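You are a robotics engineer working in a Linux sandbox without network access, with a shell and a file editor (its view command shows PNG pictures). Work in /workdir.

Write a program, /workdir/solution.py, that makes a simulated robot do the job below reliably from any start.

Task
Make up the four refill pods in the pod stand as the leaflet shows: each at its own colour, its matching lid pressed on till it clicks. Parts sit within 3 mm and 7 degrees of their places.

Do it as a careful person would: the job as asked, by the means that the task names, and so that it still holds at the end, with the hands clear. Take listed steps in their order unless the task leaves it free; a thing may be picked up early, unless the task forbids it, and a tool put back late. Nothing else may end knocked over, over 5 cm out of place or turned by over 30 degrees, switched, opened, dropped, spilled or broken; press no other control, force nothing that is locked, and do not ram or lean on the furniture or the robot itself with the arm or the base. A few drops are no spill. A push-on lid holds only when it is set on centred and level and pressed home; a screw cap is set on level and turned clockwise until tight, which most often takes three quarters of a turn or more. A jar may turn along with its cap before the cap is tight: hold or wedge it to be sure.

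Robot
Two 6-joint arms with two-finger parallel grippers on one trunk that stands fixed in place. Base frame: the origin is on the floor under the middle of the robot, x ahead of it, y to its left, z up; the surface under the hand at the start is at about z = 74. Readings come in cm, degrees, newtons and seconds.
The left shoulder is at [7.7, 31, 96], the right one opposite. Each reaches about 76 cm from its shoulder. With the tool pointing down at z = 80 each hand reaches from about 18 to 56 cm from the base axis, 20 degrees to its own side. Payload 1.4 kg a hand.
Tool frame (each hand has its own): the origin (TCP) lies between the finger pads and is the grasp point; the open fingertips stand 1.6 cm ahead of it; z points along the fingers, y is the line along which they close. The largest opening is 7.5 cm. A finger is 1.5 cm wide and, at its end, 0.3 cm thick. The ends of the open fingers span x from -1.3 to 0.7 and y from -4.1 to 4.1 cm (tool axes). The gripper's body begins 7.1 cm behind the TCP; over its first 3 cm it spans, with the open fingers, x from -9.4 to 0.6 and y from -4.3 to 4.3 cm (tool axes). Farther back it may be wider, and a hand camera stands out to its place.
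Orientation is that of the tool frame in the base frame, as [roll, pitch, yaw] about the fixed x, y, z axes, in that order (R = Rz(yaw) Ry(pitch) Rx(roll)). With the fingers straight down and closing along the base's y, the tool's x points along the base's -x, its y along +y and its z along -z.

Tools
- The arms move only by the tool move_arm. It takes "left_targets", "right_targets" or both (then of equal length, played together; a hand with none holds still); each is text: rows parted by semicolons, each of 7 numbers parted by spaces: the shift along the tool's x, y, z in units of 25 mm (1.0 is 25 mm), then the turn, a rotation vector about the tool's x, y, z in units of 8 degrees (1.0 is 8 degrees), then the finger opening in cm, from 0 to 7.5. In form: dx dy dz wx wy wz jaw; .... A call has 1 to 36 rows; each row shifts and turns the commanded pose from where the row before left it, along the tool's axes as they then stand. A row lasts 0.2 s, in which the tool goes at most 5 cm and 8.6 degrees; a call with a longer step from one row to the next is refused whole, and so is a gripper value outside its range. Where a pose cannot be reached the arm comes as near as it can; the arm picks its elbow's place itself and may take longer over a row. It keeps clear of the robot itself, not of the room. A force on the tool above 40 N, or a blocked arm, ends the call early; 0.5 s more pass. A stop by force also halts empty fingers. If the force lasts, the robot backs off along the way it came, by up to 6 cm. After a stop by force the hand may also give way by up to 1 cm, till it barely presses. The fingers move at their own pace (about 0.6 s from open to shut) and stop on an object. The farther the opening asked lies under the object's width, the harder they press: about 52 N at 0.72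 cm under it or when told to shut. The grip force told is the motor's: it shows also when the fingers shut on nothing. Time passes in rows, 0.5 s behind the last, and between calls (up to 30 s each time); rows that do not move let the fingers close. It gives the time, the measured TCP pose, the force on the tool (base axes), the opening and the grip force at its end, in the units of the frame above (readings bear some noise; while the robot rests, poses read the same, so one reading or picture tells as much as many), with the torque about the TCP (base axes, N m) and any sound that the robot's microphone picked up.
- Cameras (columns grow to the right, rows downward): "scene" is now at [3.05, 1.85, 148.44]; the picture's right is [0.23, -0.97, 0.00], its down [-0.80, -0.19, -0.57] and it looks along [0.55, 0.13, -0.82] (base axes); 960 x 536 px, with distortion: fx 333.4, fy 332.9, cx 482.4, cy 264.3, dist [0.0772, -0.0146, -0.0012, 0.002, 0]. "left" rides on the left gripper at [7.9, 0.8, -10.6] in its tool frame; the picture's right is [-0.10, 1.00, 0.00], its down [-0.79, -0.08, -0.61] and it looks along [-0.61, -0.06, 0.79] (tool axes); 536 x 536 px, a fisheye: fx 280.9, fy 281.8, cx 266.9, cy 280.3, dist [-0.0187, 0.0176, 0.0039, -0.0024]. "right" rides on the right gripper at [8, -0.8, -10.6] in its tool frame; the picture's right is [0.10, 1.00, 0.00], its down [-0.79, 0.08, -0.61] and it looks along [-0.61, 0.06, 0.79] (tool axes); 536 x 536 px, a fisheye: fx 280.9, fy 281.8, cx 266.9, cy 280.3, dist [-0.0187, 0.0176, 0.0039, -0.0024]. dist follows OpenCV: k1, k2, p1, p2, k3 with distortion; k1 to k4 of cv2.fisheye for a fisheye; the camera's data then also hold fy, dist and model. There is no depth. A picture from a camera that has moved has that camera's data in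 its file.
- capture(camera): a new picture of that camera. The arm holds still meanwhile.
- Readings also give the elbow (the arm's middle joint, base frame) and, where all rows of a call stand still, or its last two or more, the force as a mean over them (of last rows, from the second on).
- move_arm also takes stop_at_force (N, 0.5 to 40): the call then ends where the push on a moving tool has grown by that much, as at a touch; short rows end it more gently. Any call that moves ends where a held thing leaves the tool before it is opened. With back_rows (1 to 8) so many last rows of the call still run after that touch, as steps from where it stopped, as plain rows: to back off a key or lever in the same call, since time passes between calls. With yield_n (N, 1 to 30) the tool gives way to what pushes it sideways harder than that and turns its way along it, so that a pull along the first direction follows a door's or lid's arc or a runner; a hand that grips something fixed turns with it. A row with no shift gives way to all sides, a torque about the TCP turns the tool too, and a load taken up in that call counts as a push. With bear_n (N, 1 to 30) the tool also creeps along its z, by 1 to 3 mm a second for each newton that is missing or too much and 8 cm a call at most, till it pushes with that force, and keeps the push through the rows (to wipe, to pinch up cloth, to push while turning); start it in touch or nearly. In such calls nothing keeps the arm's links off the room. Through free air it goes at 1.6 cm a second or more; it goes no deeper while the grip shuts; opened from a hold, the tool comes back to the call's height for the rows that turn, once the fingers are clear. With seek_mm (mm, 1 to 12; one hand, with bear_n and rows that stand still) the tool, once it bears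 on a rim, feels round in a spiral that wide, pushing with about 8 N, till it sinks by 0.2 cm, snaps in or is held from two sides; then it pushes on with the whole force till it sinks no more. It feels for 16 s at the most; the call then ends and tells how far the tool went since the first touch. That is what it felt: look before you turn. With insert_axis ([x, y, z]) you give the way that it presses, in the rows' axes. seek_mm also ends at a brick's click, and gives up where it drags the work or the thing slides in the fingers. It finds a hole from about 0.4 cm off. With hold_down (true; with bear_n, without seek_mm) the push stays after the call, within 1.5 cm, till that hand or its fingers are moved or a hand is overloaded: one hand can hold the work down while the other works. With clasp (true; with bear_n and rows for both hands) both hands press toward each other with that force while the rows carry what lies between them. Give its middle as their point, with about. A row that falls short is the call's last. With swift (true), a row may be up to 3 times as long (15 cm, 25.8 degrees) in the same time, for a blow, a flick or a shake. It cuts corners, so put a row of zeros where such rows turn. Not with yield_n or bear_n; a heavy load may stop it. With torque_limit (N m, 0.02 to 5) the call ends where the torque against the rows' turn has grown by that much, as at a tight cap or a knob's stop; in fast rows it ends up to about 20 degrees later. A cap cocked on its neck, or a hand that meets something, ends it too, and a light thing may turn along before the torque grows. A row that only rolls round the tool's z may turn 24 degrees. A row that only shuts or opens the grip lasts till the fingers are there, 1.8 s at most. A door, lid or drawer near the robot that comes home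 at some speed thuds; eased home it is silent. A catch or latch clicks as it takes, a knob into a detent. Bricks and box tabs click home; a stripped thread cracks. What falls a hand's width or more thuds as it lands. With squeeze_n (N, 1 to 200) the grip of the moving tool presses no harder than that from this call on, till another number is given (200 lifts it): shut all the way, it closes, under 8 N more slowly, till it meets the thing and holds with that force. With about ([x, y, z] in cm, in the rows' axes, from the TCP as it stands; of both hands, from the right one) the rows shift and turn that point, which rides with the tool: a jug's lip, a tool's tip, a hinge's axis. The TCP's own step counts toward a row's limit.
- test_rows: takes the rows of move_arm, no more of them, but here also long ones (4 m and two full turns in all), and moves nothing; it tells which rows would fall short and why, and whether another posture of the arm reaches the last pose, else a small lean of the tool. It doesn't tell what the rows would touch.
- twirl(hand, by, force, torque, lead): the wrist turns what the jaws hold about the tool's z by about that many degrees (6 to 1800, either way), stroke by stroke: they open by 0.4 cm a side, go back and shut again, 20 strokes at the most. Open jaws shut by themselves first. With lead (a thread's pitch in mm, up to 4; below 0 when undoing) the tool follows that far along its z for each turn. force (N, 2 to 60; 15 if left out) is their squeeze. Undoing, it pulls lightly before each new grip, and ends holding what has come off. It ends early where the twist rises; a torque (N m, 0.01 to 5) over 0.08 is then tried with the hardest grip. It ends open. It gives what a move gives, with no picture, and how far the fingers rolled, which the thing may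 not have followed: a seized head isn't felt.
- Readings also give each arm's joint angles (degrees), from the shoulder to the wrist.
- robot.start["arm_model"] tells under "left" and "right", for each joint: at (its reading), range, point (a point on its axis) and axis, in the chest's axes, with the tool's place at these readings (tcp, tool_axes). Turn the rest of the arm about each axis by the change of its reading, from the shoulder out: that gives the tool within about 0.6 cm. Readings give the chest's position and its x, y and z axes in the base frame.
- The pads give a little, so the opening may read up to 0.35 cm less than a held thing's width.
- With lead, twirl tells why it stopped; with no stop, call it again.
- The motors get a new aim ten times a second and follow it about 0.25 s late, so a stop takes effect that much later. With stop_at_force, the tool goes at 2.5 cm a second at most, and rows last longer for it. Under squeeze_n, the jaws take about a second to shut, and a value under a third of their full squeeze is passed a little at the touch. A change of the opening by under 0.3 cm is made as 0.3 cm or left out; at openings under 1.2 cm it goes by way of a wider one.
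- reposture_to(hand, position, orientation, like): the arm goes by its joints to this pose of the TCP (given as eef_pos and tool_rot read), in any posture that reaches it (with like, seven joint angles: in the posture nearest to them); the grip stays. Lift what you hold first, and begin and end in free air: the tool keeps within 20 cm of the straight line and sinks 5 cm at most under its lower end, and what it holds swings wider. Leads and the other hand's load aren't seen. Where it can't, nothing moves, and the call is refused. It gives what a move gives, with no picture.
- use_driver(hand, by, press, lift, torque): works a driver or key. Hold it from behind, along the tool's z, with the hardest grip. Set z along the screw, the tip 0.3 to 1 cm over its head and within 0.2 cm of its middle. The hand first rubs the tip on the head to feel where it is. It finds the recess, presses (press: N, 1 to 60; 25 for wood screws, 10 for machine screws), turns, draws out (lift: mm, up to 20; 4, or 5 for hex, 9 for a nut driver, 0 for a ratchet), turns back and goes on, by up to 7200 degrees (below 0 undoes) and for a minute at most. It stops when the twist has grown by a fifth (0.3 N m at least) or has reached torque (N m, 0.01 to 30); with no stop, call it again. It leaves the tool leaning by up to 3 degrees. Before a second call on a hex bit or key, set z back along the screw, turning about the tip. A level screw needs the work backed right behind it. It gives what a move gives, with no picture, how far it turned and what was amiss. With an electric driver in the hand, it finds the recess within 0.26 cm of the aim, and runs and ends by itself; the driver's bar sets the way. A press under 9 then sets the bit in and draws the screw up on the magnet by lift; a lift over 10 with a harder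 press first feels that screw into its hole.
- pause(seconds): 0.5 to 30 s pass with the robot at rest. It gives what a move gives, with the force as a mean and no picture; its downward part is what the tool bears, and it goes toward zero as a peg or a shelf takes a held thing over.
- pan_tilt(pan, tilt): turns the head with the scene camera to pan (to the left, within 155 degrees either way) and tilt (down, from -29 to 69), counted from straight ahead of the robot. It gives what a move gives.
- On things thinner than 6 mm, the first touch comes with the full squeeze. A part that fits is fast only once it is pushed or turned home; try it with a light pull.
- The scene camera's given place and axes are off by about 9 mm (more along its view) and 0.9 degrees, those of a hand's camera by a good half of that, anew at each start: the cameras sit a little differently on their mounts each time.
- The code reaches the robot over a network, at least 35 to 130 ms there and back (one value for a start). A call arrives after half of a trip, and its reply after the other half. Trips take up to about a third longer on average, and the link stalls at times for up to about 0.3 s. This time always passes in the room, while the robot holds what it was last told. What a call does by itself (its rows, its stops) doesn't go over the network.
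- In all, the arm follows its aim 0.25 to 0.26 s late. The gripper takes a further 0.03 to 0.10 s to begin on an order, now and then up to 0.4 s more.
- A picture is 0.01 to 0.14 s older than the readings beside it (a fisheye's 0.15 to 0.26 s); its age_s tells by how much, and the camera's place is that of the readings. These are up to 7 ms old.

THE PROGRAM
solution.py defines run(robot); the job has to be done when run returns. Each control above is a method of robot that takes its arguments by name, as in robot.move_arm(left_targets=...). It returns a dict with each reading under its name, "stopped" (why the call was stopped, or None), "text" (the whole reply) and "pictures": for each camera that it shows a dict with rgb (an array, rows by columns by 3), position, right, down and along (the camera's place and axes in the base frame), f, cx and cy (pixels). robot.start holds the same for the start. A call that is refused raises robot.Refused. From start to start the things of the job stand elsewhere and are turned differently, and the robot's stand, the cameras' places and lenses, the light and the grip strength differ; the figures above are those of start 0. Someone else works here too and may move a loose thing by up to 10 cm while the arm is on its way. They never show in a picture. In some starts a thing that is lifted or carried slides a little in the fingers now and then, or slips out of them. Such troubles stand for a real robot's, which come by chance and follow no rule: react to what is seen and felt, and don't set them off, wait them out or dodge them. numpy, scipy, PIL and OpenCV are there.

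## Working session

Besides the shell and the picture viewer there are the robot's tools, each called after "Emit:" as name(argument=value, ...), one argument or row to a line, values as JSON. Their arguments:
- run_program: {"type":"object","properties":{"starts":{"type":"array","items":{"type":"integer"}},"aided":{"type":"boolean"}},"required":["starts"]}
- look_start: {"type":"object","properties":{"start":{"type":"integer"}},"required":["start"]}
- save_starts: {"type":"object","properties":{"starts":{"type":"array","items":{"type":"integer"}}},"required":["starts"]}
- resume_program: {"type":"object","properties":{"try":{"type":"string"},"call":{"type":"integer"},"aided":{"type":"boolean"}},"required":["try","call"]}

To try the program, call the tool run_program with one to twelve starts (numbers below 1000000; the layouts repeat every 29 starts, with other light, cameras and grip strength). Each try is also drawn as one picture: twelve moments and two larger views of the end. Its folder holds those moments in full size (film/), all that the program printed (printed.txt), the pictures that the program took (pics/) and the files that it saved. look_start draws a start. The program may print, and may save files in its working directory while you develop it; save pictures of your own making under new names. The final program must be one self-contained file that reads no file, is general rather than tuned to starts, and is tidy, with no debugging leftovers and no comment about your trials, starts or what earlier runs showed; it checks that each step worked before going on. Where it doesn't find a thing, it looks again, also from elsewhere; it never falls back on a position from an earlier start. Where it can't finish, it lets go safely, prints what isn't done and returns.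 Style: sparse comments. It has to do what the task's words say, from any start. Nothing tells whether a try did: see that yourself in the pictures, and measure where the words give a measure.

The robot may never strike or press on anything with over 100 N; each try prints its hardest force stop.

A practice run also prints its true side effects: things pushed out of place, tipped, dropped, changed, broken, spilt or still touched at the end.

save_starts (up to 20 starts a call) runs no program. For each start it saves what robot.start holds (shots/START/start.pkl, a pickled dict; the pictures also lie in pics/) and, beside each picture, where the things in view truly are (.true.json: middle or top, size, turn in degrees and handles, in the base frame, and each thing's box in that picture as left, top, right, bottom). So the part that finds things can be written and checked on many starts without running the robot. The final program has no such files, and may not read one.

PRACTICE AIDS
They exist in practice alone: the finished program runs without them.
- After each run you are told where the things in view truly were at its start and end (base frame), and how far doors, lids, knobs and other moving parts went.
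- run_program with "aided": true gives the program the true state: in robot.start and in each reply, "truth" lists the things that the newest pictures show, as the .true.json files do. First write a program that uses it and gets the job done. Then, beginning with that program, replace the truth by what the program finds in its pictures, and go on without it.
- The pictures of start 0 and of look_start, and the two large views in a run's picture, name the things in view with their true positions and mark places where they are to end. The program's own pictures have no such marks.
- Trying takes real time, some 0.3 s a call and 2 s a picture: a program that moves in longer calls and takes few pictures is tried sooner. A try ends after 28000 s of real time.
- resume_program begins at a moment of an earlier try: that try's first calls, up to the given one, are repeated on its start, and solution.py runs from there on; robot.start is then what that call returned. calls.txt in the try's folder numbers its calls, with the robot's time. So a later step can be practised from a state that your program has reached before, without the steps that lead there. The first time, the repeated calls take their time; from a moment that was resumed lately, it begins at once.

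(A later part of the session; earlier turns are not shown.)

```bash
cd /workdir && ls && wc -l src/*.py && cat mk.sh && cat src/a_vision.py
```

```text
ba.py
ba2.py
ba3.py
base0.py
geo.py
geo2.py
kin.py
mk.sh
off.py
pics
replay.py
runs
shots
solution.py
src
src_011
src_013
start0
tmp
vis0.py
  712 src/a_vision.py
  166 src/b_arm.py
  665 src/c_job.py
   44 src/y_drops.py
  162 src/z_dev.py
 1749 total
#!/bin/sh
# [MODE=drops] mk.sh [checkpoint] : dev build
cat src/a_vision.py src/b_arm.py src/c_job.py src/z_dev.py > solution.py
echo "MODE = '$MODE'" >> solution.py
cat src/y_drops.py >> solution.py
[ -n "$1" ] && echo "RESUME = '/workdir/$1'" >> solution.py
exit 0
"""Makes up four refill pods in their stand: cups, then baskets, then discs, then lids.

The hand cameras are matched against edge models of the stand, the parts and the fingers.
That gives the place of each part and also calibrates the arms, whose readings are some degrees off.
Lengths are in cm, in the base frame unless a name says otherwise.
"""
from copy import copy

import cv2
import numpy as np
from scipy.linalg import block_diag
from scipy.ndimage import map_coordinates, uniform_filter1d
from scipy.spatial.transform import Rotation

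UP = np.array([0.0, 0.0, 1.0])
DEG = np.pi / 180
TABLE_Z = 74.0
TRAY_Z = TABLE_Z + 0.4
TABLE_AREA = np.array([[22.0, -48.0], [66.0, 72.0]])
TABLE_RGB = np.array([0.917, 1.098, 0.984])
OPEN = 7.5
COLOURS = ('red', 'yellow', 'green', 'blue')
KINDS = ('cup', 'basket', 'disc', 'lid')
TINT = {'red': (0.82, -0.41, -0.41), 'yellow': (0.41, 0.41, -0.82), 'green': (-0.47, 0.75, -0.47),
        'blue': (-0.71, 0.0, 0.71), None: (0.0, 0.0, 1.0)}
BRIGHT = np.full(3, 0.58)
ANY_EDGE = 0.45  # weight of an edge of any colour beside that of the expected one

# Outlines of the round parts as (radius, height) from the foot up.
PROFILE = {
    'cup': [(1.70, 0.0), (2.08, 2.48), (2.51, 2.50), (2.53, 2.80), (2.30, 2.82), (2.17, 3.48)],
    'basket': [(1.40, 0.0), (1.85, 3.80)],
    'disc': [(1.55, 0.02), (1.55, 0.20), (0.57, 0.21), (0.57, 1.15)],
    'lid': [(2.505, 0.0), (2.51, 2.15), (2.33, 2.345)],
    'ring': [(2.565, 2.0), (2.565, 3.6)],
}
MOUTH = {'cup': (1.955, 3.5), 'basket': (1.71, 3.79), 'ring': (2.165, 3.61)}
DOTS = (1.12, 0.108, 0.21)  # a disc's twelve holes: radius of their ring, their own, height
LYING = {'cup': 73 * DEG, 'basket': 83 * DEG, 'disc': 136 * DEG, 'lid': 90 * DEG}  # lean of a part on its side
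LEAST_SCORE = {'cup': 9.0, 'basket': 3.5, 'disc': 3.5, 'lid': 9.0}  # for a fallen part to count as seen
DIMPLE = 0.51  # radius of the dent in a lid's top
SEAT_Z = {'cup': 76.03, 'basket': 76.32, 'disc': 79.48, 'lid': 78.88}
HOLE_X = 7.8 * np.array([-1.5, -0.5, 0.5, 1.5])
PLATE = (15.93, 3.93, 1.93)  # half length, half width, height
LABEL = (2.52, -3.72, -2.79, 2.05)  # half length, from y, to y, height

# Outline of a finger in tool axes, y counted from its pad.
FINGER = np.array([[-4.93, 0.17, -3.5], [-0.77, 0.0, 1.6], [0.58, 0.0, 1.6], [0.58, 0.275, 1.6],
                   [0.66, 0.70, -1.18], [0.77, 1.55, -3.5], [0.9, 2.6, -6.2], [-7.0, 0.2, -6.2]])


def unit(v):
    return v / (np.linalg.norm(v, axis=-1, keepdims=True) + 1e-12)


def turn(rotvec):
    return cv2.Rodrigues(np.array(rotvec, float))[0]


def turn_of(matrix):
    return Rotation.from_matrix(matrix).as_rotvec()


def heading(angle):
    return np.stack([np.cos(angle), np.sin(angle), np.zeros_like(angle)], -1)


def flat_distance(a, b):
    return float(np.hypot(a[0] - b[0], a[1] - b[1]))


def on_table(points):
    return ((points[..., :2] > TABLE_AREA[0]) & (points[..., :2] < TABLE_AREA[1])).all(-1)


def lattice(span, cell, dims=2):
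    steps = np.arange(-round(span / cell), round(span / cell) + 1) * cell
    return np.stack(np.meshgrid(steps, steps, steps if dims == 3 else [0.0], indexing='ij'), -1).reshape(-1, 3)


def hits(profile, eye, points, reach):
    """Whether the rays from eye, out to reach times the way to each point, meet a round body."""
    d = points - eye
    dz = np.where(np.abs(d[:, 2]) < 1e-9, 1e-9, d[:, 2])
    out = np.zeros(len(points), bool)
    for (r0, z0), (r1, z1) in zip(profile, profile[1:]):
        t0, t1 = (z0 - eye[2]) / dz, (z1 - eye[2]) / dz
        lo, hi = np.maximum(np.minimum(t0, t1), 0), np.minimum(np.maximum(t0, t1), reach)
        slope = (r1 - r0) / (z1 - z0)
        r = r0 + slope * (eye[2] - z0)
        a = d[:, 0] ** 2 + d[:, 1] ** 2 - (slope * dz) ** 2
        b = d[:, :2] @ eye[:2] - r * slope * dz
        c = eye[:2] @ eye[:2] - r * r
        for t in (lo, hi, np.clip(-b / np.maximum(a, 1e-9), lo, hi)):
            out |= (lo < hi) & ((a * t + 2 * b) * t + c < 0)
    return out


def edge_rows(points, tangents, outward, channel, tag):
    """Edge samples: point, tangent, outward direction, the colour that falls outward, a tag."""
    n = len(points)
    return np.hstack([points] + [np.broadcast_to(v, (n, 3)) for v in (tangents, outward, channel)]
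                     + [np.full((n, 1), tag)])


def circle_rows(radius, z, channel, tag, angles=None):
    if angles is None:
        count = int(14 + 16 * radius)
        angles = (np.arange(count) + 0.5) * 2 * np.pi / count
    out = heading(angles)
    return edge_rows(out * np.reshape(radius, (-1, 1)) + UP * np.reshape(z, (-1, 1)),
                     np.cross(UP, out), out, channel, tag)


def line_rows(a, b, outward, channel, tag, spacing=0.6):
    a, b = np.array(a, float), np.array(b, float)
    count = max(2, int(np.linalg.norm(b - a) / spacing))
    share = (np.arange(count) + 1) / (count + 1)
    return edge_rows(a + share[:, None] * (b - a), unit(b - a), outward, channel, tag)


def edge_normals(rows, eye):
    normal = unit(np.cross(rows[:, 3:6], rows[:, :3] - eye))
    return normal * np.sign((normal * rows[:, 6:9]).sum(1))[:, None]


def silhouette_rows(profile, eye, channel):
    rows = [circle_rows(r, z, channel, k) for k, (r, z) in enumerate(profile)]
    for k, ((r0, z0), (r1, z1)) in enumerate(zip(profile, profile[1:])):
        share = np.arange(0.15, z1 - z0 - 0.1, 0.25) / (z1 - z0)
        cos = (r0 + (r1 - r0) * (eye[2] - z0) / (z1 - z0)) / (np.hypot(*eye[:2]) + 1e-9)
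        if abs(cos) < 0.95 and len(share):
            for side in (-1, 1):
                angles = np.full(len(share), np.arctan2(eye[1], eye[0]) + side * np.arccos(cos))
                rows.append(circle_rows(r0 + share * (r1 - r0), z0 + share * (z1 - z0), channel, 10 + k, angles))
    rows = np.vstack(rows)
    return rows[~hits(profile, eye, rows[:, :3] + 0.012 * edge_normals(rows, eye), 9.0)]


class Body:
    """Something with a pose whose edges can be looked for; slack is the doubt in that pose."""

    def __init__(self, pos, rot=None):
        self.pos = np.array(pos, float)
        self.rot = np.eye(3) if rot is None else rot
        self.slack = np.array([2.0, 2.0, 0.02, 0.05 * DEG, 0.05 * DEG, 10 * DEG])
        self.pivot = np.zeros(3)
        self.moved = np.zeros(6)
        self.match = 0.0
        self.seen = 0

    def local(self, points):
        return (points - self.pos) @ self.rot

    def world(self, points):
        return np.asarray(points) @ self.rot.T + self.pos

    def shift(self, step):
        centre, rot = self.world(self.pivot), turn(step[3:])
        self.pos = centre + rot @ (self.pos - centre) + step[:3]
        self.rot = rot @ self.rot
        self.moved = self.moved + step

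    def edges(self, eye):
        rows = self.local_edges(self.local(eye))
        rows[:, :9] = (rows[:, :9].reshape(-1, 3) @ self.rot.T).reshape(-1, 9)
        rows[:, :3] += self.pos
        return rows


class Part(Body):
    def __init__(self, kind, colour, pos, rot=None, seated=False, filled=False, fallen=False):
        super().__init__(pos, rot)
        self.kind, self.colour = kind, colour if kind in ('cup', 'lid') else None
        self.radius, self.height = np.max(PROFILE[kind], 0)
        self.pivot = UP * (self.height if kind in MOUTH else self.height / 2)
        self.seated, self.filled, self.fallen = seated, filled, fallen

    def top(self, sign=1):
        """The height of the highest point, or with sign -1 of the lowest."""
        heights = np.array(PROFILE[self.kind]) @ [np.sin(self.lean()), sign * np.cos(self.lean())]
        return self.pos[2] + sign * heights.max()

    def middle(self):
        return self.world(UP * self.height / 2)

    def lean(self):
        return np.arccos(np.clip(self.rot[2, 2], -1, 1))

    def base(self):
        """The place on which the part rests."""
        return np.r_[self.middle()[:2], self.top(-1)]

    def placed(self, pos, rot):
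        """A copy, taken from the frame with this pose into the one that holds that frame."""
        return Part(self.kind, self.colour, pos + rot @ self.pos, rot @ self.rot, self.seated, self.filled, self.fallen)

    def relative_to(self, pos, rot):
        return self.placed(-pos @ rot, rot.T)

    def gap(self, points):
        x = self.local(points)
        return np.maximum(np.hypot(x[:, 0], x[:, 1]) - self.radius, np.abs(x[:, 2] - self.height / 2) - self.height / 2)

    def doubt(self, across, height, lean):
        self.slack = np.array([across, across, height, lean, lean, 3 * DEG * (self.kind == 'disc')]) + 1e-4
        return self

    def __str__(self):
        return f'{self.colour} {self.kind}' if self.colour else self.kind

    def local_edges(self, eye):
        rows, near = [np.zeros((0, 13))], np.arctan2(eye[1], eye[0])
        if self.colour or self.fallen or self.kind == 'disc' and not self.seated:
            outline = silhouette_rows(PROFILE[self.kind], eye, TINT[self.colour])
            # On the near side a seated part meets its own colour, or its mirror image in the ring.
            rows.append(outline[(outline[:, 6:9] @ heading(near) < 0.45) | (not self.seated)])
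        if eye[2] < -1 and self.fallen:
            foot = circle_rows(*PROFILE[self.kind][0], -BRIGHT if self.kind == 'lid' else BRIGHT, 26)
            rows.append(foot[hits(PROFILE[self.kind], eye, foot[:, :3] + 0.012 * edge_normals(foot, eye), 9.0)])
        if eye[2] < self.height + 1:
            return np.vstack(rows)
        if self.kind in MOUTH and not (self.filled and self.kind == 'cup'):
            mouth = circle_rows(*MOUTH[self.kind], -BRIGHT, 20)
            rows.append(mouth[(mouth[:, 6:9] @ heading(near) < 0.45) | (not self.filled)])
        if self.kind == 'basket' and self.seated:
            rows.append(circle_rows(1.88, self.height, BRIGHT, 21))
        if self.kind == 'lid':
            rows.append(circle_rows(*PROFILE['lid'][1], BRIGHT, 24, near + np.linspace(-1, 1, 15)))
            rows.append(circle_rows(DIMPLE, self.height, -BRIGHT, 25, near + np.pi + np.linspace(-1.3, 1.3, 9)))
        if self.kind == 'disc':
            ring, radius, z = DOTS
            dot = circle_rows(radius, z, -BRIGHT, 22, near + np.arange(4) * np.pi / 2)
            dots = np.vstack([dot + np.r_[ring * heading(k * np.pi / 6), np.zeros(10)] for k in range(12)])
            rows.append(dots[~hits(PROFILE['disc'], eye, dots[:, :3] + 0.05 * UP, 1.0)])
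            if self.seated:
                rows.append(circle_rows(0.59, self.height, BRIGHT, 23))
        return np.vstack(rows)

    def skin(self, eye):
        """Patches of the hull that face the eye: points, areas as seen, which mirror the ceiling, which span the top."""
        hull, out = [(0.0, 0.0), *PROFILE[self.kind], (0.0, self.height)], heading(np.arange(20) * np.pi / 10)
        patches = []
        for (r0, z0), (r1, z1) in zip(hull, hull[1:]):
            count = int(np.hypot(r1 - r0, z1 - z0) / 0.5) + 1
            for r, z in np.linspace((r0, z0), (r1, z1), 2 * count + 1)[1::2]:
                patches.append(np.c_[out * r + UP * z, (out * (z1 - z0) - UP * (r1 - r0)) * r * np.pi / 10 / count])
        patches = np.vstack(patches)
        points, normals = self.world(patches[:, :3]), patches[:, 3:] @ self.rot.T
        back = unit(eye - points)
        area = (normals * back).sum(1)
        upward = 2 * area * normals[:, 2] / (normals ** 2).sum(1) - back[:, 2] > 0.15
        return [values[area > 0] for values in (points, area, upward, patches[:, 2] > self.height - 1e-3)]

    def hides(self, eye, points):
        eye, points = self.local(eye), self.local(points)
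        hidden = hits(PROFILE[self.kind], eye, points, 1.0)
        if self.kind in MOUTH:
            radius, z = MOUTH[self.kind]
            crossing = eye + (points - eye) * ((eye[2] - z) / np.maximum(eye[2] - points[:, 2:], 1e-6))
            hidden &= (np.maximum(np.hypot(*crossing.T[:2]), np.hypot(*points.T[:2])) > radius) | (points[:, 2] < 0)
        return hidden


def resting(kind, colour, place, lean, angle):
    """A part that rests on a place, leaning toward the heading angle."""
    part = Part(kind, colour, [0, 0, 0], turn(lean * heading(angle + np.pi / 2)), fallen=True)
    part.pos = place - part.base()
    return part


def rests(kind):
    """The leans and headings in which a part may come to rest, alone or against something."""
    return [(lean, angle) for lean, count in ((0, 1), (50 * DEG, 12), (LYING[kind], 24), (155 * DEG, 8), (np.pi, 1))
            for angle in np.arange(count) * 2 * np.pi / count]


class Stand(Body):
    """The stand with so many parts in each colour's pod; pods holds those parts in the stand's frame."""
    kind = 'stand'

    def __init__(self, xy, yaw, counts):
        super().__init__([xy[0], xy[1], TABLE_Z], turn(UP * yaw))
        self.counts, self.pods = dict(counts), {}
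        for colour, x in zip(COLOURS, HOLE_X):
            self.pods[colour] = [Part(kind, colour, [x, 0, SEAT_Z[kind] - TABLE_Z], seated=True, filled=k + 1 < counts[colour])
                                 for k, kind in enumerate(KINDS[:counts[colour]])]

    def yaw(self):
        return np.arctan2(self.rot[1, 0], self.rot[0, 0])

    def hole(self, colour):
        return self.world([HOLE_X[COLOURS.index(colour)], 0, PLATE[2]])

    def label(self, colour):
        half, y0, y1, z = LABEL
        return self.world(np.linspace([-0.9 * half, 0, 0], [0.9 * half, 0, 0], 9) + [HOLE_X[COLOURS.index(colour)], (y0 + y1) / 2, z])

    def contents(self):
        return [part for parts in self.pods.values() for part in parts]

    def top(self):
        return self.pos[2] + max([MOUTH['ring'][1]] + [part.top() for part in self.contents()])

    def without(self, *colours):
        other = copy(self)
        other.pods = {colour: [] if colour in colours else parts for colour, parts in self.pods.items()}
        return other

    def landmarks(self):
        """The seated parts that show where each pod is: its lid, or else its cup and basket."""
        return [part for parts in self.pods.values() for part in parts[3:] or parts[:2]]

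    def gap(self, points):
        x = self.local(points)
        plate = np.max(np.c_[np.abs(x[:, :2]), x[:, 2]] - PLATE, 1)
        radius, top = PROFILE['ring'][1]
        rings = np.maximum(np.hypot(np.abs(x[:, :1] - HOLE_X).min(1), x[:, 1]) - radius, x[:, 2] - top)
        return np.min([plate, rings] + [part.gap(x) for part in self.contents()], 0)
< truncated lines 354-500 >
...e)

    def outline(self, body):
        """The rows and pixel normals of the edges in sight, leaving out the holes of discs."""
        rows, _, _, across, _ = self.expected_edges(body)
        return rows[rows[:, 12] != 22], across[rows[:, 12] != 22]

    def measure(self, body, reach):
        """For each edge sample: point, gradient, miss in pixels, whether an edge was found, tag."""
        rows, normal, uv, across, scale = self.expected_edges(body)
        steps = np.arange(-reach - 1, reach + 1.01, 0.5)
        at = uv[:, None] + steps[:, None] * across[:, None]
        level = np.stack([map_coordinates(self.rgb[..., c], [at[..., 1], at[..., 0]], order=1, mode='nearest')
                          for c in range(3)], -1)
        change = level[:, :-2] - level[:, 2:]
        fall = (change * rows[:, None, 9:12]).sum(2) + ANY_EDGE * np.linalg.norm(change, axis=2)
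        a, b, c = fall[:, :-2], fall[:, 1:-1], fall[:, 2:]
        peaks = np.where((b >= a) & (b >= c), b, 0) * np.exp(-0.5 * (steps[2:-2] / reach) ** 2)
        index = np.arange(len(rows)), peaks.argmax(1)
        miss = steps[2:-2][index[1]] + 0.25 * (a - c)[index] / np.minimum((a - 2 * b + c)[index], -1e-6)
        return rows[:, :3], normal * scale[:, None], miss, peaks[index] > np.where(rows[:, 12] < 30, 0.04, 0.1), rows[:, 12]

    def fit(self, bodies, reaches=(4, 2.5, 1.5, 1.5), camera=True):
        """Moves the bodies, and the camera, until the model's edges lie on the picture's.

        Where the first body is the stand, the others ride on it.
        """
        everything = [self] + list(bodies)
        riders = bodies[1:] if bodies[0].kind == 'stand' else []
        prior = block_diag(np.linalg.inv(self.cov) if camera else 1e12 * np.eye(6),
                           *[np.diag(body.slack ** -2.0) for body in bodies])
        for reach in reaches:
            blocks, misses = [], []
            for k, body in enumerate(bodies, 1):
                points, gradient, miss, found, _ = self.measure(body, reach)
                body.seen = len(points)
                body.match = np.mean(found & (np.abs(miss) < 0.9)) if len(points) else 0.0
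                points, gradient = points[found], gradient[found]
                block = np.zeros((len(points), len(prior)))
                for slot, sign in [(0, -1), (k, 1)] + [(1, 1)] * (body in riders):
                    lever = points - everything[slot].world(everything[slot].pivot)
                    block[:, 6 * slot:6 * slot + 6] = sign * np.hstack([gradient, np.cross(lever, gradient)])
                blocks.append(block)
                misses.append(miss[found])
            jac, miss = np.vstack(blocks), np.concatenate(misses)
            total = np.concatenate([self.moved * camera] + [body.moved for body in bodies])
            step = np.zeros(len(prior))
            for width in (reach, 0.5 * reach, 0.3 * reach, 0.3 * reach):
                weighted = jac.T * (0.4 * reach) ** -2 / (1 + ((jac @ step - miss) / width) ** 2)
                info = weighted @ jac + prior
                step = np.linalg.solve(info, weighted @ miss - prior @ total)
            base = copy(bodies[0])
            for body, part in zip(everything, step.reshape(-1, 6)):
                body.shift(part)
            for body in riders:
                body.pos = bodies[0].world(base.local(body.pos))
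        if camera:
            self.moved_cov = np.linalg.inv(info)[:6, :6]

    def slide(self, body, offsets):
        """Shifts the body by that offset which puts its edges on the strongest matching ones."""
        rows, across = self.outline(body)
        if not len(rows):
            return
        rows, across = rows[::1 + len(rows) // 160], across[::1 + len(rows) // 160]
        uv = self.project(rows[:, :3] + offsets[:, None])
        fall = ((self.sample(self.soft, uv - 1.5 * across) - self.sample(self.soft, uv + 1.5 * across)) * rows[:, 9:12]).sum(2)
        score = (np.tanh(fall / 0.12) * self.sample(self.sight(body), uv)).sum(1)
        body.shift(np.r_[offsets[score.argmax()], 0, 0, 0])

    def top_view(self, centre, z, span, cell):
        """A level grid at height z, its pixels, and which of them the picture shows."""
        points = lattice(span, cell) + [centre[0], centre[1], z]
        points = points.reshape(2 * round(span / cell) + 1, -1, 3)
        uv = self.project(points)
        known = self.sample(self.free, uv) * (np.linalg.norm(points - self.pos, axis=2) < 48)
        return points, uv, known.astype(np.float32)

    def shows(self, layer, points, body=None):
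        """For those of the points that are in sight, whether they belong to a colour layer."""
        return self.sample(self.layers[layer], self.project(points[self.visible(points, body)]))

    def share(self, layer, points, body=None):
        shown = self.shows(layer, points, body)
        return shown.sum() / max(len(shown), 1)

    def spin_disc(self, disc, offsets=np.zeros((1, 3))):
        """Shifts and turns a disc onto its ring of holes, and tells how well that ring shows."""
        angles = np.arange(96) * 2 * np.pi / 96
        points = disc.world(heading(angles) * DOTS[0] + UP * DOTS[2])
        ok = self.visible(points, disc) & ~disc.hides(self.pos, points + 0.05 * UP)
        uv = self.project(points + offsets[:, None])
        level = map_coordinates(self.rgb.mean(2), [uv[..., 1], uv[..., 0]], order=1)
        dark = (uniform_filter1d(level, 8, mode='wrap') - level)[:, ok]
        wave = dark @ np.exp(12j * angles[ok]) / (np.sqrt(ok.sum() * (dark ** 2).sum(1) / 2) + 0.1)
        best = (np.abs(wave) * np.abs(dark @ np.exp(12j * angles[ok]))).argmax()
        disc.shift(np.r_[offsets[best], 0, 0, 0])
        disc.rot = disc.rot @ turn(UP * np.angle(wave[best]) / 12)
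        return abs(wave[best])

    def confirms(self, part):
        """Whether enough of a fitted part is in sight, and its edges and its face both look right."""
        if part.seen < 0.4 * len(part.edges(self.pos)) or part.match < 0.62:
            return False
        if part.kind == 'disc':
            return self.spin_disc(part) > 0.45
        face = lattice(1.0, 0.25) + UP * (part.height + 0.03)
        return self.share(part.colour or 'dark', part.world(face), part) > 0.7

    def blobs(self, layer, height, radius, centre, span):
        """Places near a centre where a colour layer shows a round patch."""
        points, uv, known = self.top_view(centre, TRAY_Z + height, span + 3, 0.2)
        field = self.sample(self.layers[layer], uv).astype(np.float32)
        if layer == 'white':
            known = known * (field > 0)
        distance = np.linalg.norm(lattice(3.6, 0.2), axis=1).reshape(37, 37)

        def mean(kernel):
            kernel = (kernel / kernel.sum()).astype(np.float32)
            cover = cv2.filter2D(known, -1, kernel)
            return cv2.filter2D(field * known, -1, kernel) / np.maximum(cover, 0.05), cover

        (inside, cover), (around, _) = mean(distance < radius), mean(np.abs(distance - radius - 0.9) < 0.4)
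        score = (inside - around * (1.0 if layer == 'white' else 0.7)) * np.minimum(cover / 0.6, 1)
        score[np.linalg.norm(points[..., :2] - centre[:2], axis=2) > span] = 0
        for other in self.occluders:
            if other.kind == 'stand':
                score[other.covers(points, 0.5)] = 0
        peaks = []
        while score.max() > 0.3 and len(peaks) < 8:
            peaks.append(points[np.unravel_index(score.argmax(), score.shape)])
            score[np.linalg.norm(points - peaks[-1], axis=2) < radius + 1.2] = 0
        return peaks

    def find_parts(self, centre, span):
        """The parts that stand upright on the table or a tray within span of a place."""
        guesses = [(kind, colour, peak) for colour in COLOURS for kind, height in (('cup', 2.6), ('lid', 1.4))
                   for peak in self.blobs(colour, height, 2.0, centre, span)[:2]]
        guesses += [('basket', None, peak) for peak in self.blobs('dark', 3.8, 1.5, centre, span)]
        guesses += [('disc', None, peak) for peak in self.blobs('white', 0.3, 1.4, centre, span)]
        found = []
        for part in sorted(filter(None, [self.match_part(*guess) for guess in guesses]), key=lambda part: -part.match):
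            if all(flat_distance(part.pos, other.pos) > 3 and (not part.colour or str(part) != str(other))
                   for other in found):
                found.append(part)
        return found

    def match_part(self, kind, colour, near):
        sway = np.sqrt(self.moved_cov[3, 3] + self.moved_cov[4, 4])
        part = Part(kind, colour, [near[0], near[1], TRAY_Z]).doubt(3.0, 0.3 + 20 * sway, sway)
        everything = self.occluders
        self.occluders = [other for other in everything
                          if other is self.held or other.kind == 'stand' or flat_distance(other.pos, near) > 3]
        self.slide(part, lattice(1.2 if colour else 0.6, 0.1))
        if kind == 'disc':
            self.spin_disc(part, lattice(0.3, 0.06))
        self.fit([part], (4, 2.5, 1.5, 1.5) if sway > DEG else (2.5, 1.5, 1.5), camera=False)
        good = abs(part.moved[2]) < 0.9 + 50 * sway and self.confirms(part)
        if good and self.share('table', part.world(circle_rows(part.radius + 0.6, 0, UP, 0)[:, :3]), part) > 0.45:
            part.moved[2] += TRAY_Z - TABLE_Z
        self.occluders = everything
        return part.doubt(3.0, 1.0 if kind == 'basket' else 0.12, 0) if good else None

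    def blank(self, parts):
        """Leaves the pixels of these parts out of all further search."""
        self.free = self.free.copy()
        for part in parts:
            points = part.middle() + 1.12 * (part.skin(self.pos)[0] - part.middle())
            cv2.fillConvexPoly(self.free, cv2.convexHull(np.round(self.project(points)).astype(np.int32)), 0)

    def rate(self, part, offsets):
        """Shifts a part to where its outline and its surface account best for the picture, and rates that."""
        rows, across = self.outline(part)
        uv = self.project(rows[:, :3] + offsets[:, None])
        cross, along = (((self.sample(self.hues, uv - 1.3 * way) - self.sample(self.hues, uv + 1.3 * way)) ** 2).sum(2)
                        for way in (across, across[:, ::-1] * [1, -1]))
        length = 0.26 * np.linalg.norm(np.cross(unit(rows[:, :3] - self.pos), rows[:, 3:6]), axis=1)
        score = (np.maximum(cross - along, 0) / (cross + along + 0.0016) - 0.45) * self.sample(self.free, uv) @ length
        points, area, upward, top = part.skin(self.pos)
        uv = self.project(points + offsets[:, None])
        own, dark = (self.sample(self.layers[layer], uv) - 0.5 for layer in (part.colour or 'grey', 'dark'))
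        if part.kind == 'basket':  # bright steel is grey only where it mirrors the ceiling
            own = np.where(top, 0.7 * dark, own * np.where(upward, 2.2, -0.4) - 1.5 * (dark > 0))
        score += own * self.sample(self.free, uv) @ area
        part.shift(np.r_[offsets[score.argmax()], 0, 0, 0])
        part.match = score.max()
        return part

    def try_rests(self, kind, colour, near):
        """A fallen part near a place, fitted and rated in each way that it may rest."""
        bare = self.share('table', circle_rows(3.0, 0, UP, 0)[:, :3] + [near[0], near[1], TABLE_Z]) > 0.5
        place = np.array([near[0], near[1], TABLE_Z if bare else TRAY_Z])
        parts = [self.rate(resting(kind, colour, place, *rest), lattice(1.56, 0.13)) for rest in rests(kind)]
        for part in parts:
            part.match -= 1.5 * (min(abs(part.lean() - lean) for lean in (0, LYING[kind], np.pi)) > DEG)
        return parts

    def find_fallen(self, kind, colour, centre, span):
        """A part that has fallen, however it lies, or None."""
        colour = colour if kind in ('cup', 'lid') else None
        around, fits = circle_rows(3.8, 0, UP, 0)[:, :3], []
        for peak in self.blobs(colour or 'grey', 0.8 if kind == 'disc' else 2.7, 2.0 if colour else 1.3, centre, span):
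            grey = self.shows('grey', peak + around) > 0.7
            if on_table(peak) and (colour or grey.sum() < 0.15 * len(grey)):
                fits += self.try_rests(kind, colour, peak)
        return max([part for part in fits if part.match > LEAST_SCORE[kind]], key=lambda part: part.match, default=None)

    def find_stand(self, centre, span):
        """Where the stand may be, by its dark plate: a place and a direction, give or take half a turn."""
        cell = 0.5
        points, uv, known = self.top_view(centre, TABLE_Z + 1.5, span + 18, cell)
        field = (self.sample(self.layers['dark'], uv) * 1.0 - self.sample(self.layers['table'], uv)) * known
        window = lattice(18, cell).reshape(73, 73, 3)
        best = (-np.inf,)
        for yaw in np.arange(0, 180, 4) * DEG:
            beyond = (np.abs(window @ turn(UP * yaw))[..., :2] - PLATE[:2]).max(2)
            inside, around = beyond < -0.3, np.abs(beyond - 1.6) < 0.8
            score = cv2.filter2D(field, -1, inside / inside.sum() - 0.7 * around / around.sum(),
                                 borderType=cv2.BORDER_CONSTANT)[36:-36, 36:-36]
            index = np.unravel_index(score.argmax(), score.shape)
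            if score[index] > best[0]:
                best = score[index], points[36:-36, 36:-36][index], yaw
        return best[1:]

    def match_stand(self, guess, span, reaches, known=False):
        """The stand fitted from a guess, and a copy of this view with the camera's pose set right by it."""
        whole, view = copy(guess), copy(self)
        others = [other for other in self.occluders if other.kind != 'stand']
        view.occluders = [whole] + others
        if span:
            view.slide(whole, lattice(span, span / 14))
        if reaches:
            view.fit([whole], reaches)
        # The pods have play in their holes, so they are fitted as things of their own in the end.
        parts = {part: part.placed(whole.pos, whole.rot).doubt(0.08, 0.02, 0) for part in whole.landmarks()}
        bodies = [whole.without(*COLOURS), *parts.values()]
        view.occluders = bodies + others
        view.fit(bodies, (6, 4, 2.5, 1.5, 1.5))
        stand = copy(bodies[0])
        parts = {old: new.relative_to(stand.pos, stand.rot) for old, new in parts.items() if new.match > 0.6 and new.seen > 14}
        stand.pods = {colour: [parts.get(part, part) for part in pod] for colour, pod in whole.pods.items()}
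        _, gradient, miss, found, _ = map(np.concatenate, zip(*[view.measure(body, 1.5) for body in bodies]))
        good, weight = found & (np.abs(miss) < 1.1), (unit(gradient) @ stand.rot[:, :2]) ** 2
        labels = np.concatenate([view.shows(colour, stand.label(colour)) for colour in COLOURS])
        # The fit must be borne out along the stand, across it, and by the colours of its labels.
        stand.match = min(good @ weight / np.maximum(weight.sum(0), 12)) * (labels.sum() + 2 * known > (len(labels) + 3) / 2)
        return stand, view
```

```bash
cd /workdir && cat src/b_arm.py
```

```text
def tool(yaw, tilt):
    """Fingers down, leaning by tilt toward the heading yaw; the camera is on the near side."""
    return turn(UP * yaw) @ turn([0, np.pi - tilt, 0])


def camera_axes(picture):
    return Rotation.from_matrix(np.array([picture['right'], picture['down'], picture['along']]).T).as_matrix()


class Arm:
    """Moves a hand in true coordinates. The errors of its readings are learnt from its pictures."""
    JOINTS = [0, 1, 3, 4, 5, 6]

    def __init__(self, robot, side):
        self.robot, self.side = robot, side
        model = robot.start['arm_model'][side]
        chest, axes = np.array(robot.start['chest position']), np.array(robot.start['chest axes'])
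        self.at = np.array(model['at'])[self.JOINTS] * DEG
        self.limits = np.array(model['range'])[self.JOINTS].T * DEG
        self.points = np.array(model['point'])[self.JOINTS] @ axes + chest
        self.axes = unit(np.array(model['axis'])[self.JOINTS] @ axes)
        self.tip = model['tcp'] @ axes + chest, Rotation.from_matrix((model['tool_axes'] @ axes).T).as_matrix()
        # Joint offsets, sag of three joints, shift of the base, turn of the camera's mount.
        self.errors = np.zeros(15)
        self.errors_cov = np.diag(np.r_[np.array([1.5, 1.5, 1.5, 3, 3, 3, 0.5, 0.5, 0.5]) * DEG,
                                        [0.7] * 3, [0.4 * DEG] * 3] ** 2)
        self.rest = np.zeros(3), np.eye(3)
        self.jaw, self.held, self.clicked, self.idle = OPEN, None, False, 0.0
        self.note(robot.start)
        picture = robot.start['pictures'][side]
        self.given_lens = (picture['position'] - self.read_pos) @ self.read_rot, self.read_rot.T @ camera_axes(picture)
        self.lens, self.lens_fits, self.tone = self.given_lens, [], None
        self.find_lens(picture)

    def note(self, reply):
        self.read_pos = np.array(reply[self.side + '_eef_pos'])
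        self.read_rot = Rotation.from_euler('xyz', reply[self.side + '_tool_rot'], degrees=True).as_matrix()
        self.q = np.array(reply[self.side + '_joint angles'])[self.JOINTS] * DEG
        self.opening = reply[self.side + '_grip_width']
        self.force = np.array(reply[self.side + '_wrist_force'])
        self.clicked |= any('snap' in line or 'click' in line for line in reply.get('text', '').splitlines() if 'heard' in line)

    def load(self):
        """How much harder the hand is pushed up than it was in free air, at its last look."""
        return self.force[2] - self.idle

    def find_lens(self, picture):
        """Finds how the camera sits on the hand from the outline of the open fingers."""
        fingers = Fingers(self.read_pos, self.read_rot, self.opening)
        view = View(picture, self.given_lens, fingers, np.eye(6), self.tone)
        view.slide(fingers, lattice(1.44, 0.12, 3))
        view.fit([fingers], (4, 3, 2, 1.5, 1.5), camera=False)
        self.tone = view.tone
        if fingers.match > 0.72:
            self.lens_fits.append(np.r_[fingers.local(view.pos), turn_of(fingers.rot.T @ self.read_rot)])
            mean = np.median(self.lens_fits, 0)
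            self.lens = mean[:3], turn(mean[3:]) @ self.given_lens[1]

    def forward(self, q):
        rot, shift, points, axes = np.eye(3), np.zeros(3), [], []
        for point, axis, angle in zip(self.points, self.axes, q - self.at):
            points.append(rot @ point + shift)
            axes.append(rot @ axis)
            rot = rot @ turn(axis * angle)
            shift = points[-1] - rot @ point
        pos = rot @ self.tip[0] + shift
        return pos, rot @ self.tip[1], np.hstack([np.cross(axes, pos - np.array(points)), axes]).T

    def inverse(self, pos, rot, margin=0.0):
        """Joint angles for a read pose, and whether they reach it that far inside their limits."""
        q, weight = self.at, np.array([1, 1, 1, 20, 20, 20])
        for _ in range(25):
            now_pos, now_rot, jac = self.forward(q)
            miss = weight * np.r_[pos - now_pos, turn_of(rot @ now_rot.T)]
            if np.linalg.norm(miss) < 0.05:
                return q, True
            jac = jac * weight[:, None]
            step = np.linalg.solve(jac.T @ jac + 0.3 * np.eye(6), jac.T @ miss)
            q = np.clip(q + step * min(1, 0.5 / np.abs(step).max()), self.limits[0] + margin, self.limits[1] - margin)
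        return q, False

    def deviation(self, q):
        """Shift and turn from the read to the true pose, and how they depend on the errors."""
        pos, rot, jac = self.forward(q)
        lever = jac[2, 1:4] / 30
        true_pos, true_rot, _ = self.forward(q + self.errors[:6] + np.r_[0, self.errors[6:9] * lever, 0, 0])
        return (true_pos - pos + self.errors[9:12] + self.rest[0],
                self.rest[1] @ true_rot @ turn(self.errors[12:]) @ rot.T,
                np.hstack([jac, jac[:, 1:4] * lever, block_diag(np.eye(3), rot)]))

    def pose(self):
        shift, spin, _ = self.deviation(self.q)
        return self.read_pos + shift, spin @ self.read_rot

    def as_read(self, pos, rot, rounds=2):
        shift, spin, _ = self.deviation(self.q)
        for _ in range(rounds):
            shift, spin, _ = self.deviation(self.inverse(pos - shift, spin.T @ rot)[0])
        return pos - shift, spin.T @ rot

    def bearing(self, pos):
        return np.arctan2(pos[1] - self.points[0, 1], pos[0] - self.points[0, 0])

    def reaches(self, pos, rot):
        farther = pos + 1.3 * heading(self.bearing(pos))
        q, ok = self.inverse(*self.as_read(farther, rot, 1), margin=5 * DEG)
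        return ok and np.linalg.svd(self.forward(q)[2][:3, :3], compute_uv=False)[-1] > 2.0

    def can_work_at(self, pose):
        return self.reaches(pose[0] + UP * max(3.0, 85.0 - pose[0][2]), pose[1]) and self.reaches(*pose)

    def send(self, rows, **options):
        text = ';'.join(' '.join(f'{value:.5f}' for value in (*row, self.jaw)) for row in rows)
        reply = self.robot.move_arm(**{self.side + '_targets': text}, **options)
        self.note(reply)
        return reply

    def move(self, *poses, pace=3.0, **options):
        """Goes in straight lines through true poses, by pace cm a row; no rotation given, none is made."""
        rows, last_pos, last_rot = [], self.read_pos, self.read_rot
        for pos, rot in poses:
            pos, rot = (pos - self.deviation(self.q)[0], last_rot) if rot is None else self.as_read(pos, rot)
            shift, spin = (pos - last_pos) @ last_rot, turn_of(last_rot.T @ rot)
            count = int(max(np.linalg.norm(shift) / pace, np.linalg.norm(spin) / (7 * DEG))) + 1
            rows += [np.r_[shift @ turn(spin * k / count) / 2.5, spin / (8 * DEG)] / count for k in range(count)]
            last_pos, last_rot = pos, rot
        rows.append(np.zeros(6))
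        for first in range(0, len(rows), 36):
            reply = self.send(rows[first:first + 36], **options)
            if reply['stopped']:
                break
        return reply

    def offset_aim(self, pos):
        """Where to aim a small correction: the shoulder sticks in it, so a stretched arm goes too far out and up."""
        out = heading(self.bearing(pos))
        stretch = np.clip(flat_distance(pos, self.points[0]) / 20 - 1.6, 0, 1)
        return pos - np.clip((pos - self.pose()[0]) @ out, -0.3, 0.3) * stretch / (1 + 0.6 * stretch) * (0.6 * out + 0.9 * UP)

    def grip(self, jaw, **options):
        self.jaw = jaw
        return self.send([np.zeros(6)] * 2, **options)

    def look(self):
        self.note(self.robot.pause(seconds=0.5))
        picture = self.robot.capture(camera=self.side)['pictures'][self.side]
        self.read_rot = camera_axes(picture) @ self.given_lens[1].T
        self.read_pos = picture['position'] - self.read_rot @ self.given_lens[0]
        if len(self.lens_fits) < 5 and self.opening > OPEN - 0.1:
            self.find_lens(picture)
        self.rest, self.idle = (np.zeros(3), np.eye(3)), self.force[2]
        basis = self.deviation(self.q)[2]
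        cov = basis @ self.errors_cov @ basis.T + np.diag([0.06] * 3 + [0.2 * DEG] * 3) ** 2
        view = View(picture, self.lens, Fingers(*self.pose(), self.opening), cov, self.tone)
        self.tone = view.tone
        return view

    def learn(self, view):
        """Takes over the pose that a fitted view has found for the hand."""
        gain = self.errors_cov @ self.deviation(self.q)[2].T @ np.linalg.inv(view.cov)
        self.errors = self.errors + gain @ view.moved
        self.errors_cov = self.errors_cov - gain @ (view.cov - view.moved_cov) @ gain.T
        pos, rot = self.pose()
        self.rest = view.world(view.pivot) - pos, view.rot @ self.lens[1].T @ rot.T
```

```bash
cd /workdir && sed -n 350,505p src/a_vision.py
```

```text
    def hides(self, eye, points):
        return self.local_hides(self.local(eye), self.local(points))


class Fingers(Body):
    kind = 'fingers'

    def __init__(self, tcp, tool, opening):
        super().__init__(tcp, tool)
        self.opening = opening
        self.slack = np.r_[[0.5] * 3, [0.4 * DEG] * 3]

    def outline(self, side):
        return (FINGER + [0, self.opening / 2, 0]) * [1, side, 1]

    def local_edges(self, eye):
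        rows = []
        for side in (-1, 1):
            v = self.outline(side)
            rows += [line_rows(v[0], v[1], [0, -side, 0], -BRIGHT, 0, 0.5),
                     line_rows(v[2], v[3], UP, -BRIGHT, 1),
                     line_rows(v[3], v[4], [0, side, 0], -BRIGHT, 2, 0.35),
                     line_rows(v[4], v[5], [0, side, 0], -BRIGHT, 3, 0.3)]
        return np.vstack(rows)


class View(Body):
    """A hand camera's picture, balanced on the table's colour so that the table's brightness is 1."""

    def __init__(self, picture, lens, fingers, cov, tone):
        super().__init__(fingers.world(lens[0]), fingers.rot @ lens[1])
        self.pivot, self.cov, self.moved_cov = self.local(fingers.pos), cov, cov
        self.focal = np.array([picture['f'], picture['fy']])
        self.centre = np.array([picture['cx'], picture['cy']])
        self.dist = np.r_[np.array(picture['dist'])[::-1], 1.0]
        self.size = np.array(picture['rgb'].shape[1::-1])
        self.occluders, self.held = [], None
        self.lens_rot, self.opening = lens[1], fingers.opening
        self.whole = np.zeros(self.size[::-1], np.uint8)
        cv2.circle(self.whole, tuple(self.centre.astype(int)), int(1.08 * self.focal[0]), 1, -1)
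        self.whole[:4] = self.whole[-4:] = self.whole[:, :4] = self.whole[:, -4:] = 0
        self.free = self.whole * (self.gripper_mask(fingers) == 0)
        rgb = cv2.GaussianBlur(picture['rgb'].astype(np.float32), (0, 0), 0.6)
        smooth = cv2.GaussianBlur(rgb, (0, 0), 0.8)
        self.tone = self.table_tone(smooth, tone)
        gain = (TABLE_RGB / self.tone).astype(np.float32)
        self.rgb, logs = rgb * gain, np.log(smooth * gain + 0.03)
        self.soft = cv2.GaussianBlur(self.rgb, (0, 0), 1.2)
        red, blue, light = logs[..., 0] - logs[..., 1], logs[..., 2] - logs[..., 1], self.rgb.mean(2)
        self.hues = 3 * logs - 2.42 * logs.mean(2, keepdims=True)
        self.layers = {
            'red': (red > 0.45) & (blue > -0.5),
            'yellow': (blue < -0.45) & (red > -0.05) & (red < 0.6),
            'green': (red < -0.36) & (blue < -0.2),
            'blue': (blue > 0.3) & (red < 0),
            'table': (np.abs(red + 0.18) < 0.1) & (np.abs(blue + 0.11) < 0.1) & (light > 0.4),
            'dark': (light < 0.68) & (red > -0.12) & (red < 0.4) & (np.abs(blue) < 0.3),
            'grey': np.clip((blue + 0.075) / 0.06, 0, 1) * ((light > 0.53) & (np.abs(red) < 0.2) & (blue < 0.3)),
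            'white': np.clip((blue + 0.25) / 0.1, 0.6, 4) * ((light > 0.55) & (np.abs(red) < 0.3) & (np.abs(blue) < 0.3)),
        }

    def project(self, points):
        x = self.local(points)
        radius = np.hypot(x[..., 0], x[..., 1]) + 1e-12
        angle = np.minimum(np.arctan2(radius, x[..., 2]), 1.4)
        return x[..., :2] * (angle * np.polyval(self.dist, angle ** 2) / radius)[..., None] * self.focal + self.centre

    def gripper_mask(self, fingers):
        mask = np.zeros_like(self.whole)
        bar = np.array([[0.9, y, -5.9] for y in (-9, -4, 0, 4, 9)] + [[4, y, -11.5] for y in (9, 4, 0, -4, -9)])
        for outline in (fingers.outline(-1), fingers.outline(1), bar):
            dense = np.vstack([np.linspace(a, b, 6) for a, b in zip(outline, np.roll(outline, -1, 0))])
            cv2.fillPoly(mask, [np.round(self.project(fingers.world(dense))).astype(np.int32)], 1)
        return cv2.dilate(mask, np.ones((7, 7), np.uint8))

    def table_tone(self, rgb, tone):
        """The table's colour in this picture, sought near the one it last had."""
        points = lattice(34, 0.5) + [self.pos[0], self.pos[1], TABLE_Z]
        points = points[on_table(points)]
        samples = self.sample(rgb, self.project(points[self.visible(points)])) + 1
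        tone = np.median(samples, 0) if tone is None else tone
        for _ in range(3):
            alike = np.log(samples / tone).std(1) < 0.045
            if alike.sum() > 100:
                tone = np.median(samples[alike], 0)
        return tone

    def sample(self, image, uv):
        col, row = np.moveaxis(np.clip(np.round(uv), 0, self.size - 1).astype(int), -1, 0)
        return image[row, col]

    def sight(self, body):
        """The pixels where a body can show: the fingers hide neither themselves nor a wide held part."""
        unmasked = body is not None and (body.kind == 'fingers' or body is self.held and body.kind != 'disc')
        return self.whole if unmasked else self.free

    def visible(self, points, body=None):
        ok = self.sample(self.sight(body), self.project(points)) > 0
        if body is not None and body is self.held and body.kind in ('cup', 'lid'):
            _, y, z = self.lens_rot @ (self.local(points) - self.pivot).T
            ok &= (np.abs(y) < self.opening / 2 - 0.15) | (z > 1.7)
        for other in self.occluders:
            if other is not body and ok.any():
                ok[ok] = ~other.hides(self.pos, points[ok])
        return ok

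    def expected_edges(self, body):
        """The body's edges in sight: rows, 3-D normals, pixels, pixel normals, pixels per cm."""
        rows = body.edges(self.pos)
        normal = edge_normals(rows, self.pos)
        margin = normal * np.linalg.norm(rows[:, :3] - self.pos, axis=1, keepdims=True) * 2 / self.focal[0]
        ok = self.visible(rows[:, :3] + margin + 0.03 * UP, body) & self.visible(rows[:, :3] - margin + 0.03 * UP, body)
        rows, normal = rows[ok], normal[ok]
        uv = self.project(rows[:, :3])
        across = unit((self.project(rows[:, :3] + 0.01 * rows[:, 3:6]) - uv)[:, ::-1] * [1, -1])
        scale = ((self.project(rows[:, :3] + 0.01 * normal) - uv) * across).sum(1) * 100
        return rows, normal, uv, across * np.sign(scale)[:, None], np.abs(scale)

    def outline(self, body):
        """The rows and pixel normals of the edges in sight, leaving out the holes of discs."""
        rows, _, _, across, _ = self.expected_edges(body)
        return rows[rows[:, 12] != 22], across[rows[:, 12] != 22]

    def measure(self, body, reach):
        """For each edge sample: point, gradient, miss in pixels, whether an edge was found, tag."""
        rows, normal, uv, across, scale = self.expected_edges(body)
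        steps = np.arange(-reach - 1, reach + 1.01, 0.5)
        at = uv[:, None] + steps[:, None] * across[:, None]
        level = np.stack([map_coordinates(self.rgb[..., c], [at[..., 1], at[..., 0]], order=1, mode='nearest')
                          for c in range(3)], -1)
        change = level[:, :-2] - level[:, 2:]
        fall = (change * rows[:, None, 9:12]).sum(2) + ANY_EDGE * np.linalg.norm(change, axis=2)
        a, b, c = fall[:, :-2], fall[:, 1:-1], fall[:, 2:]
        peaks = np.where((b >= a) & (b >= c), b, 0) * np.exp(-0.5 * (steps[2:-2] / reach) ** 2)
        index = np.arange(len(rows)), peaks.argmax(1)
        miss = steps[2:-2][index[1]] + 0.25 * (a - c)[index] / np.minimum((a - 2 * b + c)[index], -1e-6)
        return rows[:, :3], normal * scale[:, None], miss, peaks[index] > np.where(rows[:, 12] < 30, 0.04, 0.1), rows[:, 12]

    def fit(self, bodies, reaches=(4, 2.5, 1.5, 1.5), camera=True):
        """Moves the bodies, and the camera, until the model's edges lie on the picture's.

        Where the first body is the stand, the others ride on it.
        """
        everything = [self] + list(bodies)
        riders = bodies[1:] if bodies[0].kind == 'stand' else []
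        prior = block_diag(np.linalg.inv(self.cov) if camera else 1e12 * np.eye(6),
                           *[np.diag(body.slack ** -2.0) for body in bodies])
        for reach in reaches:
            blocks, misses = [], []
            for k, body in enumerate(bodies, 1):
                points, gradient, miss, found, _ = self.measure(body, reach)
                body.seen = len(points)
                body.match = np.mean(found & (np.abs(miss) < 0.9)) if len(points) else 0.0
                points, gradient = points[found], gradient[found]
                block = np.zeros((len(points), len(prior)))
                for slot, sign in [(0, -1), (k, 1)] + [(1, 1)] * (body in riders):
```

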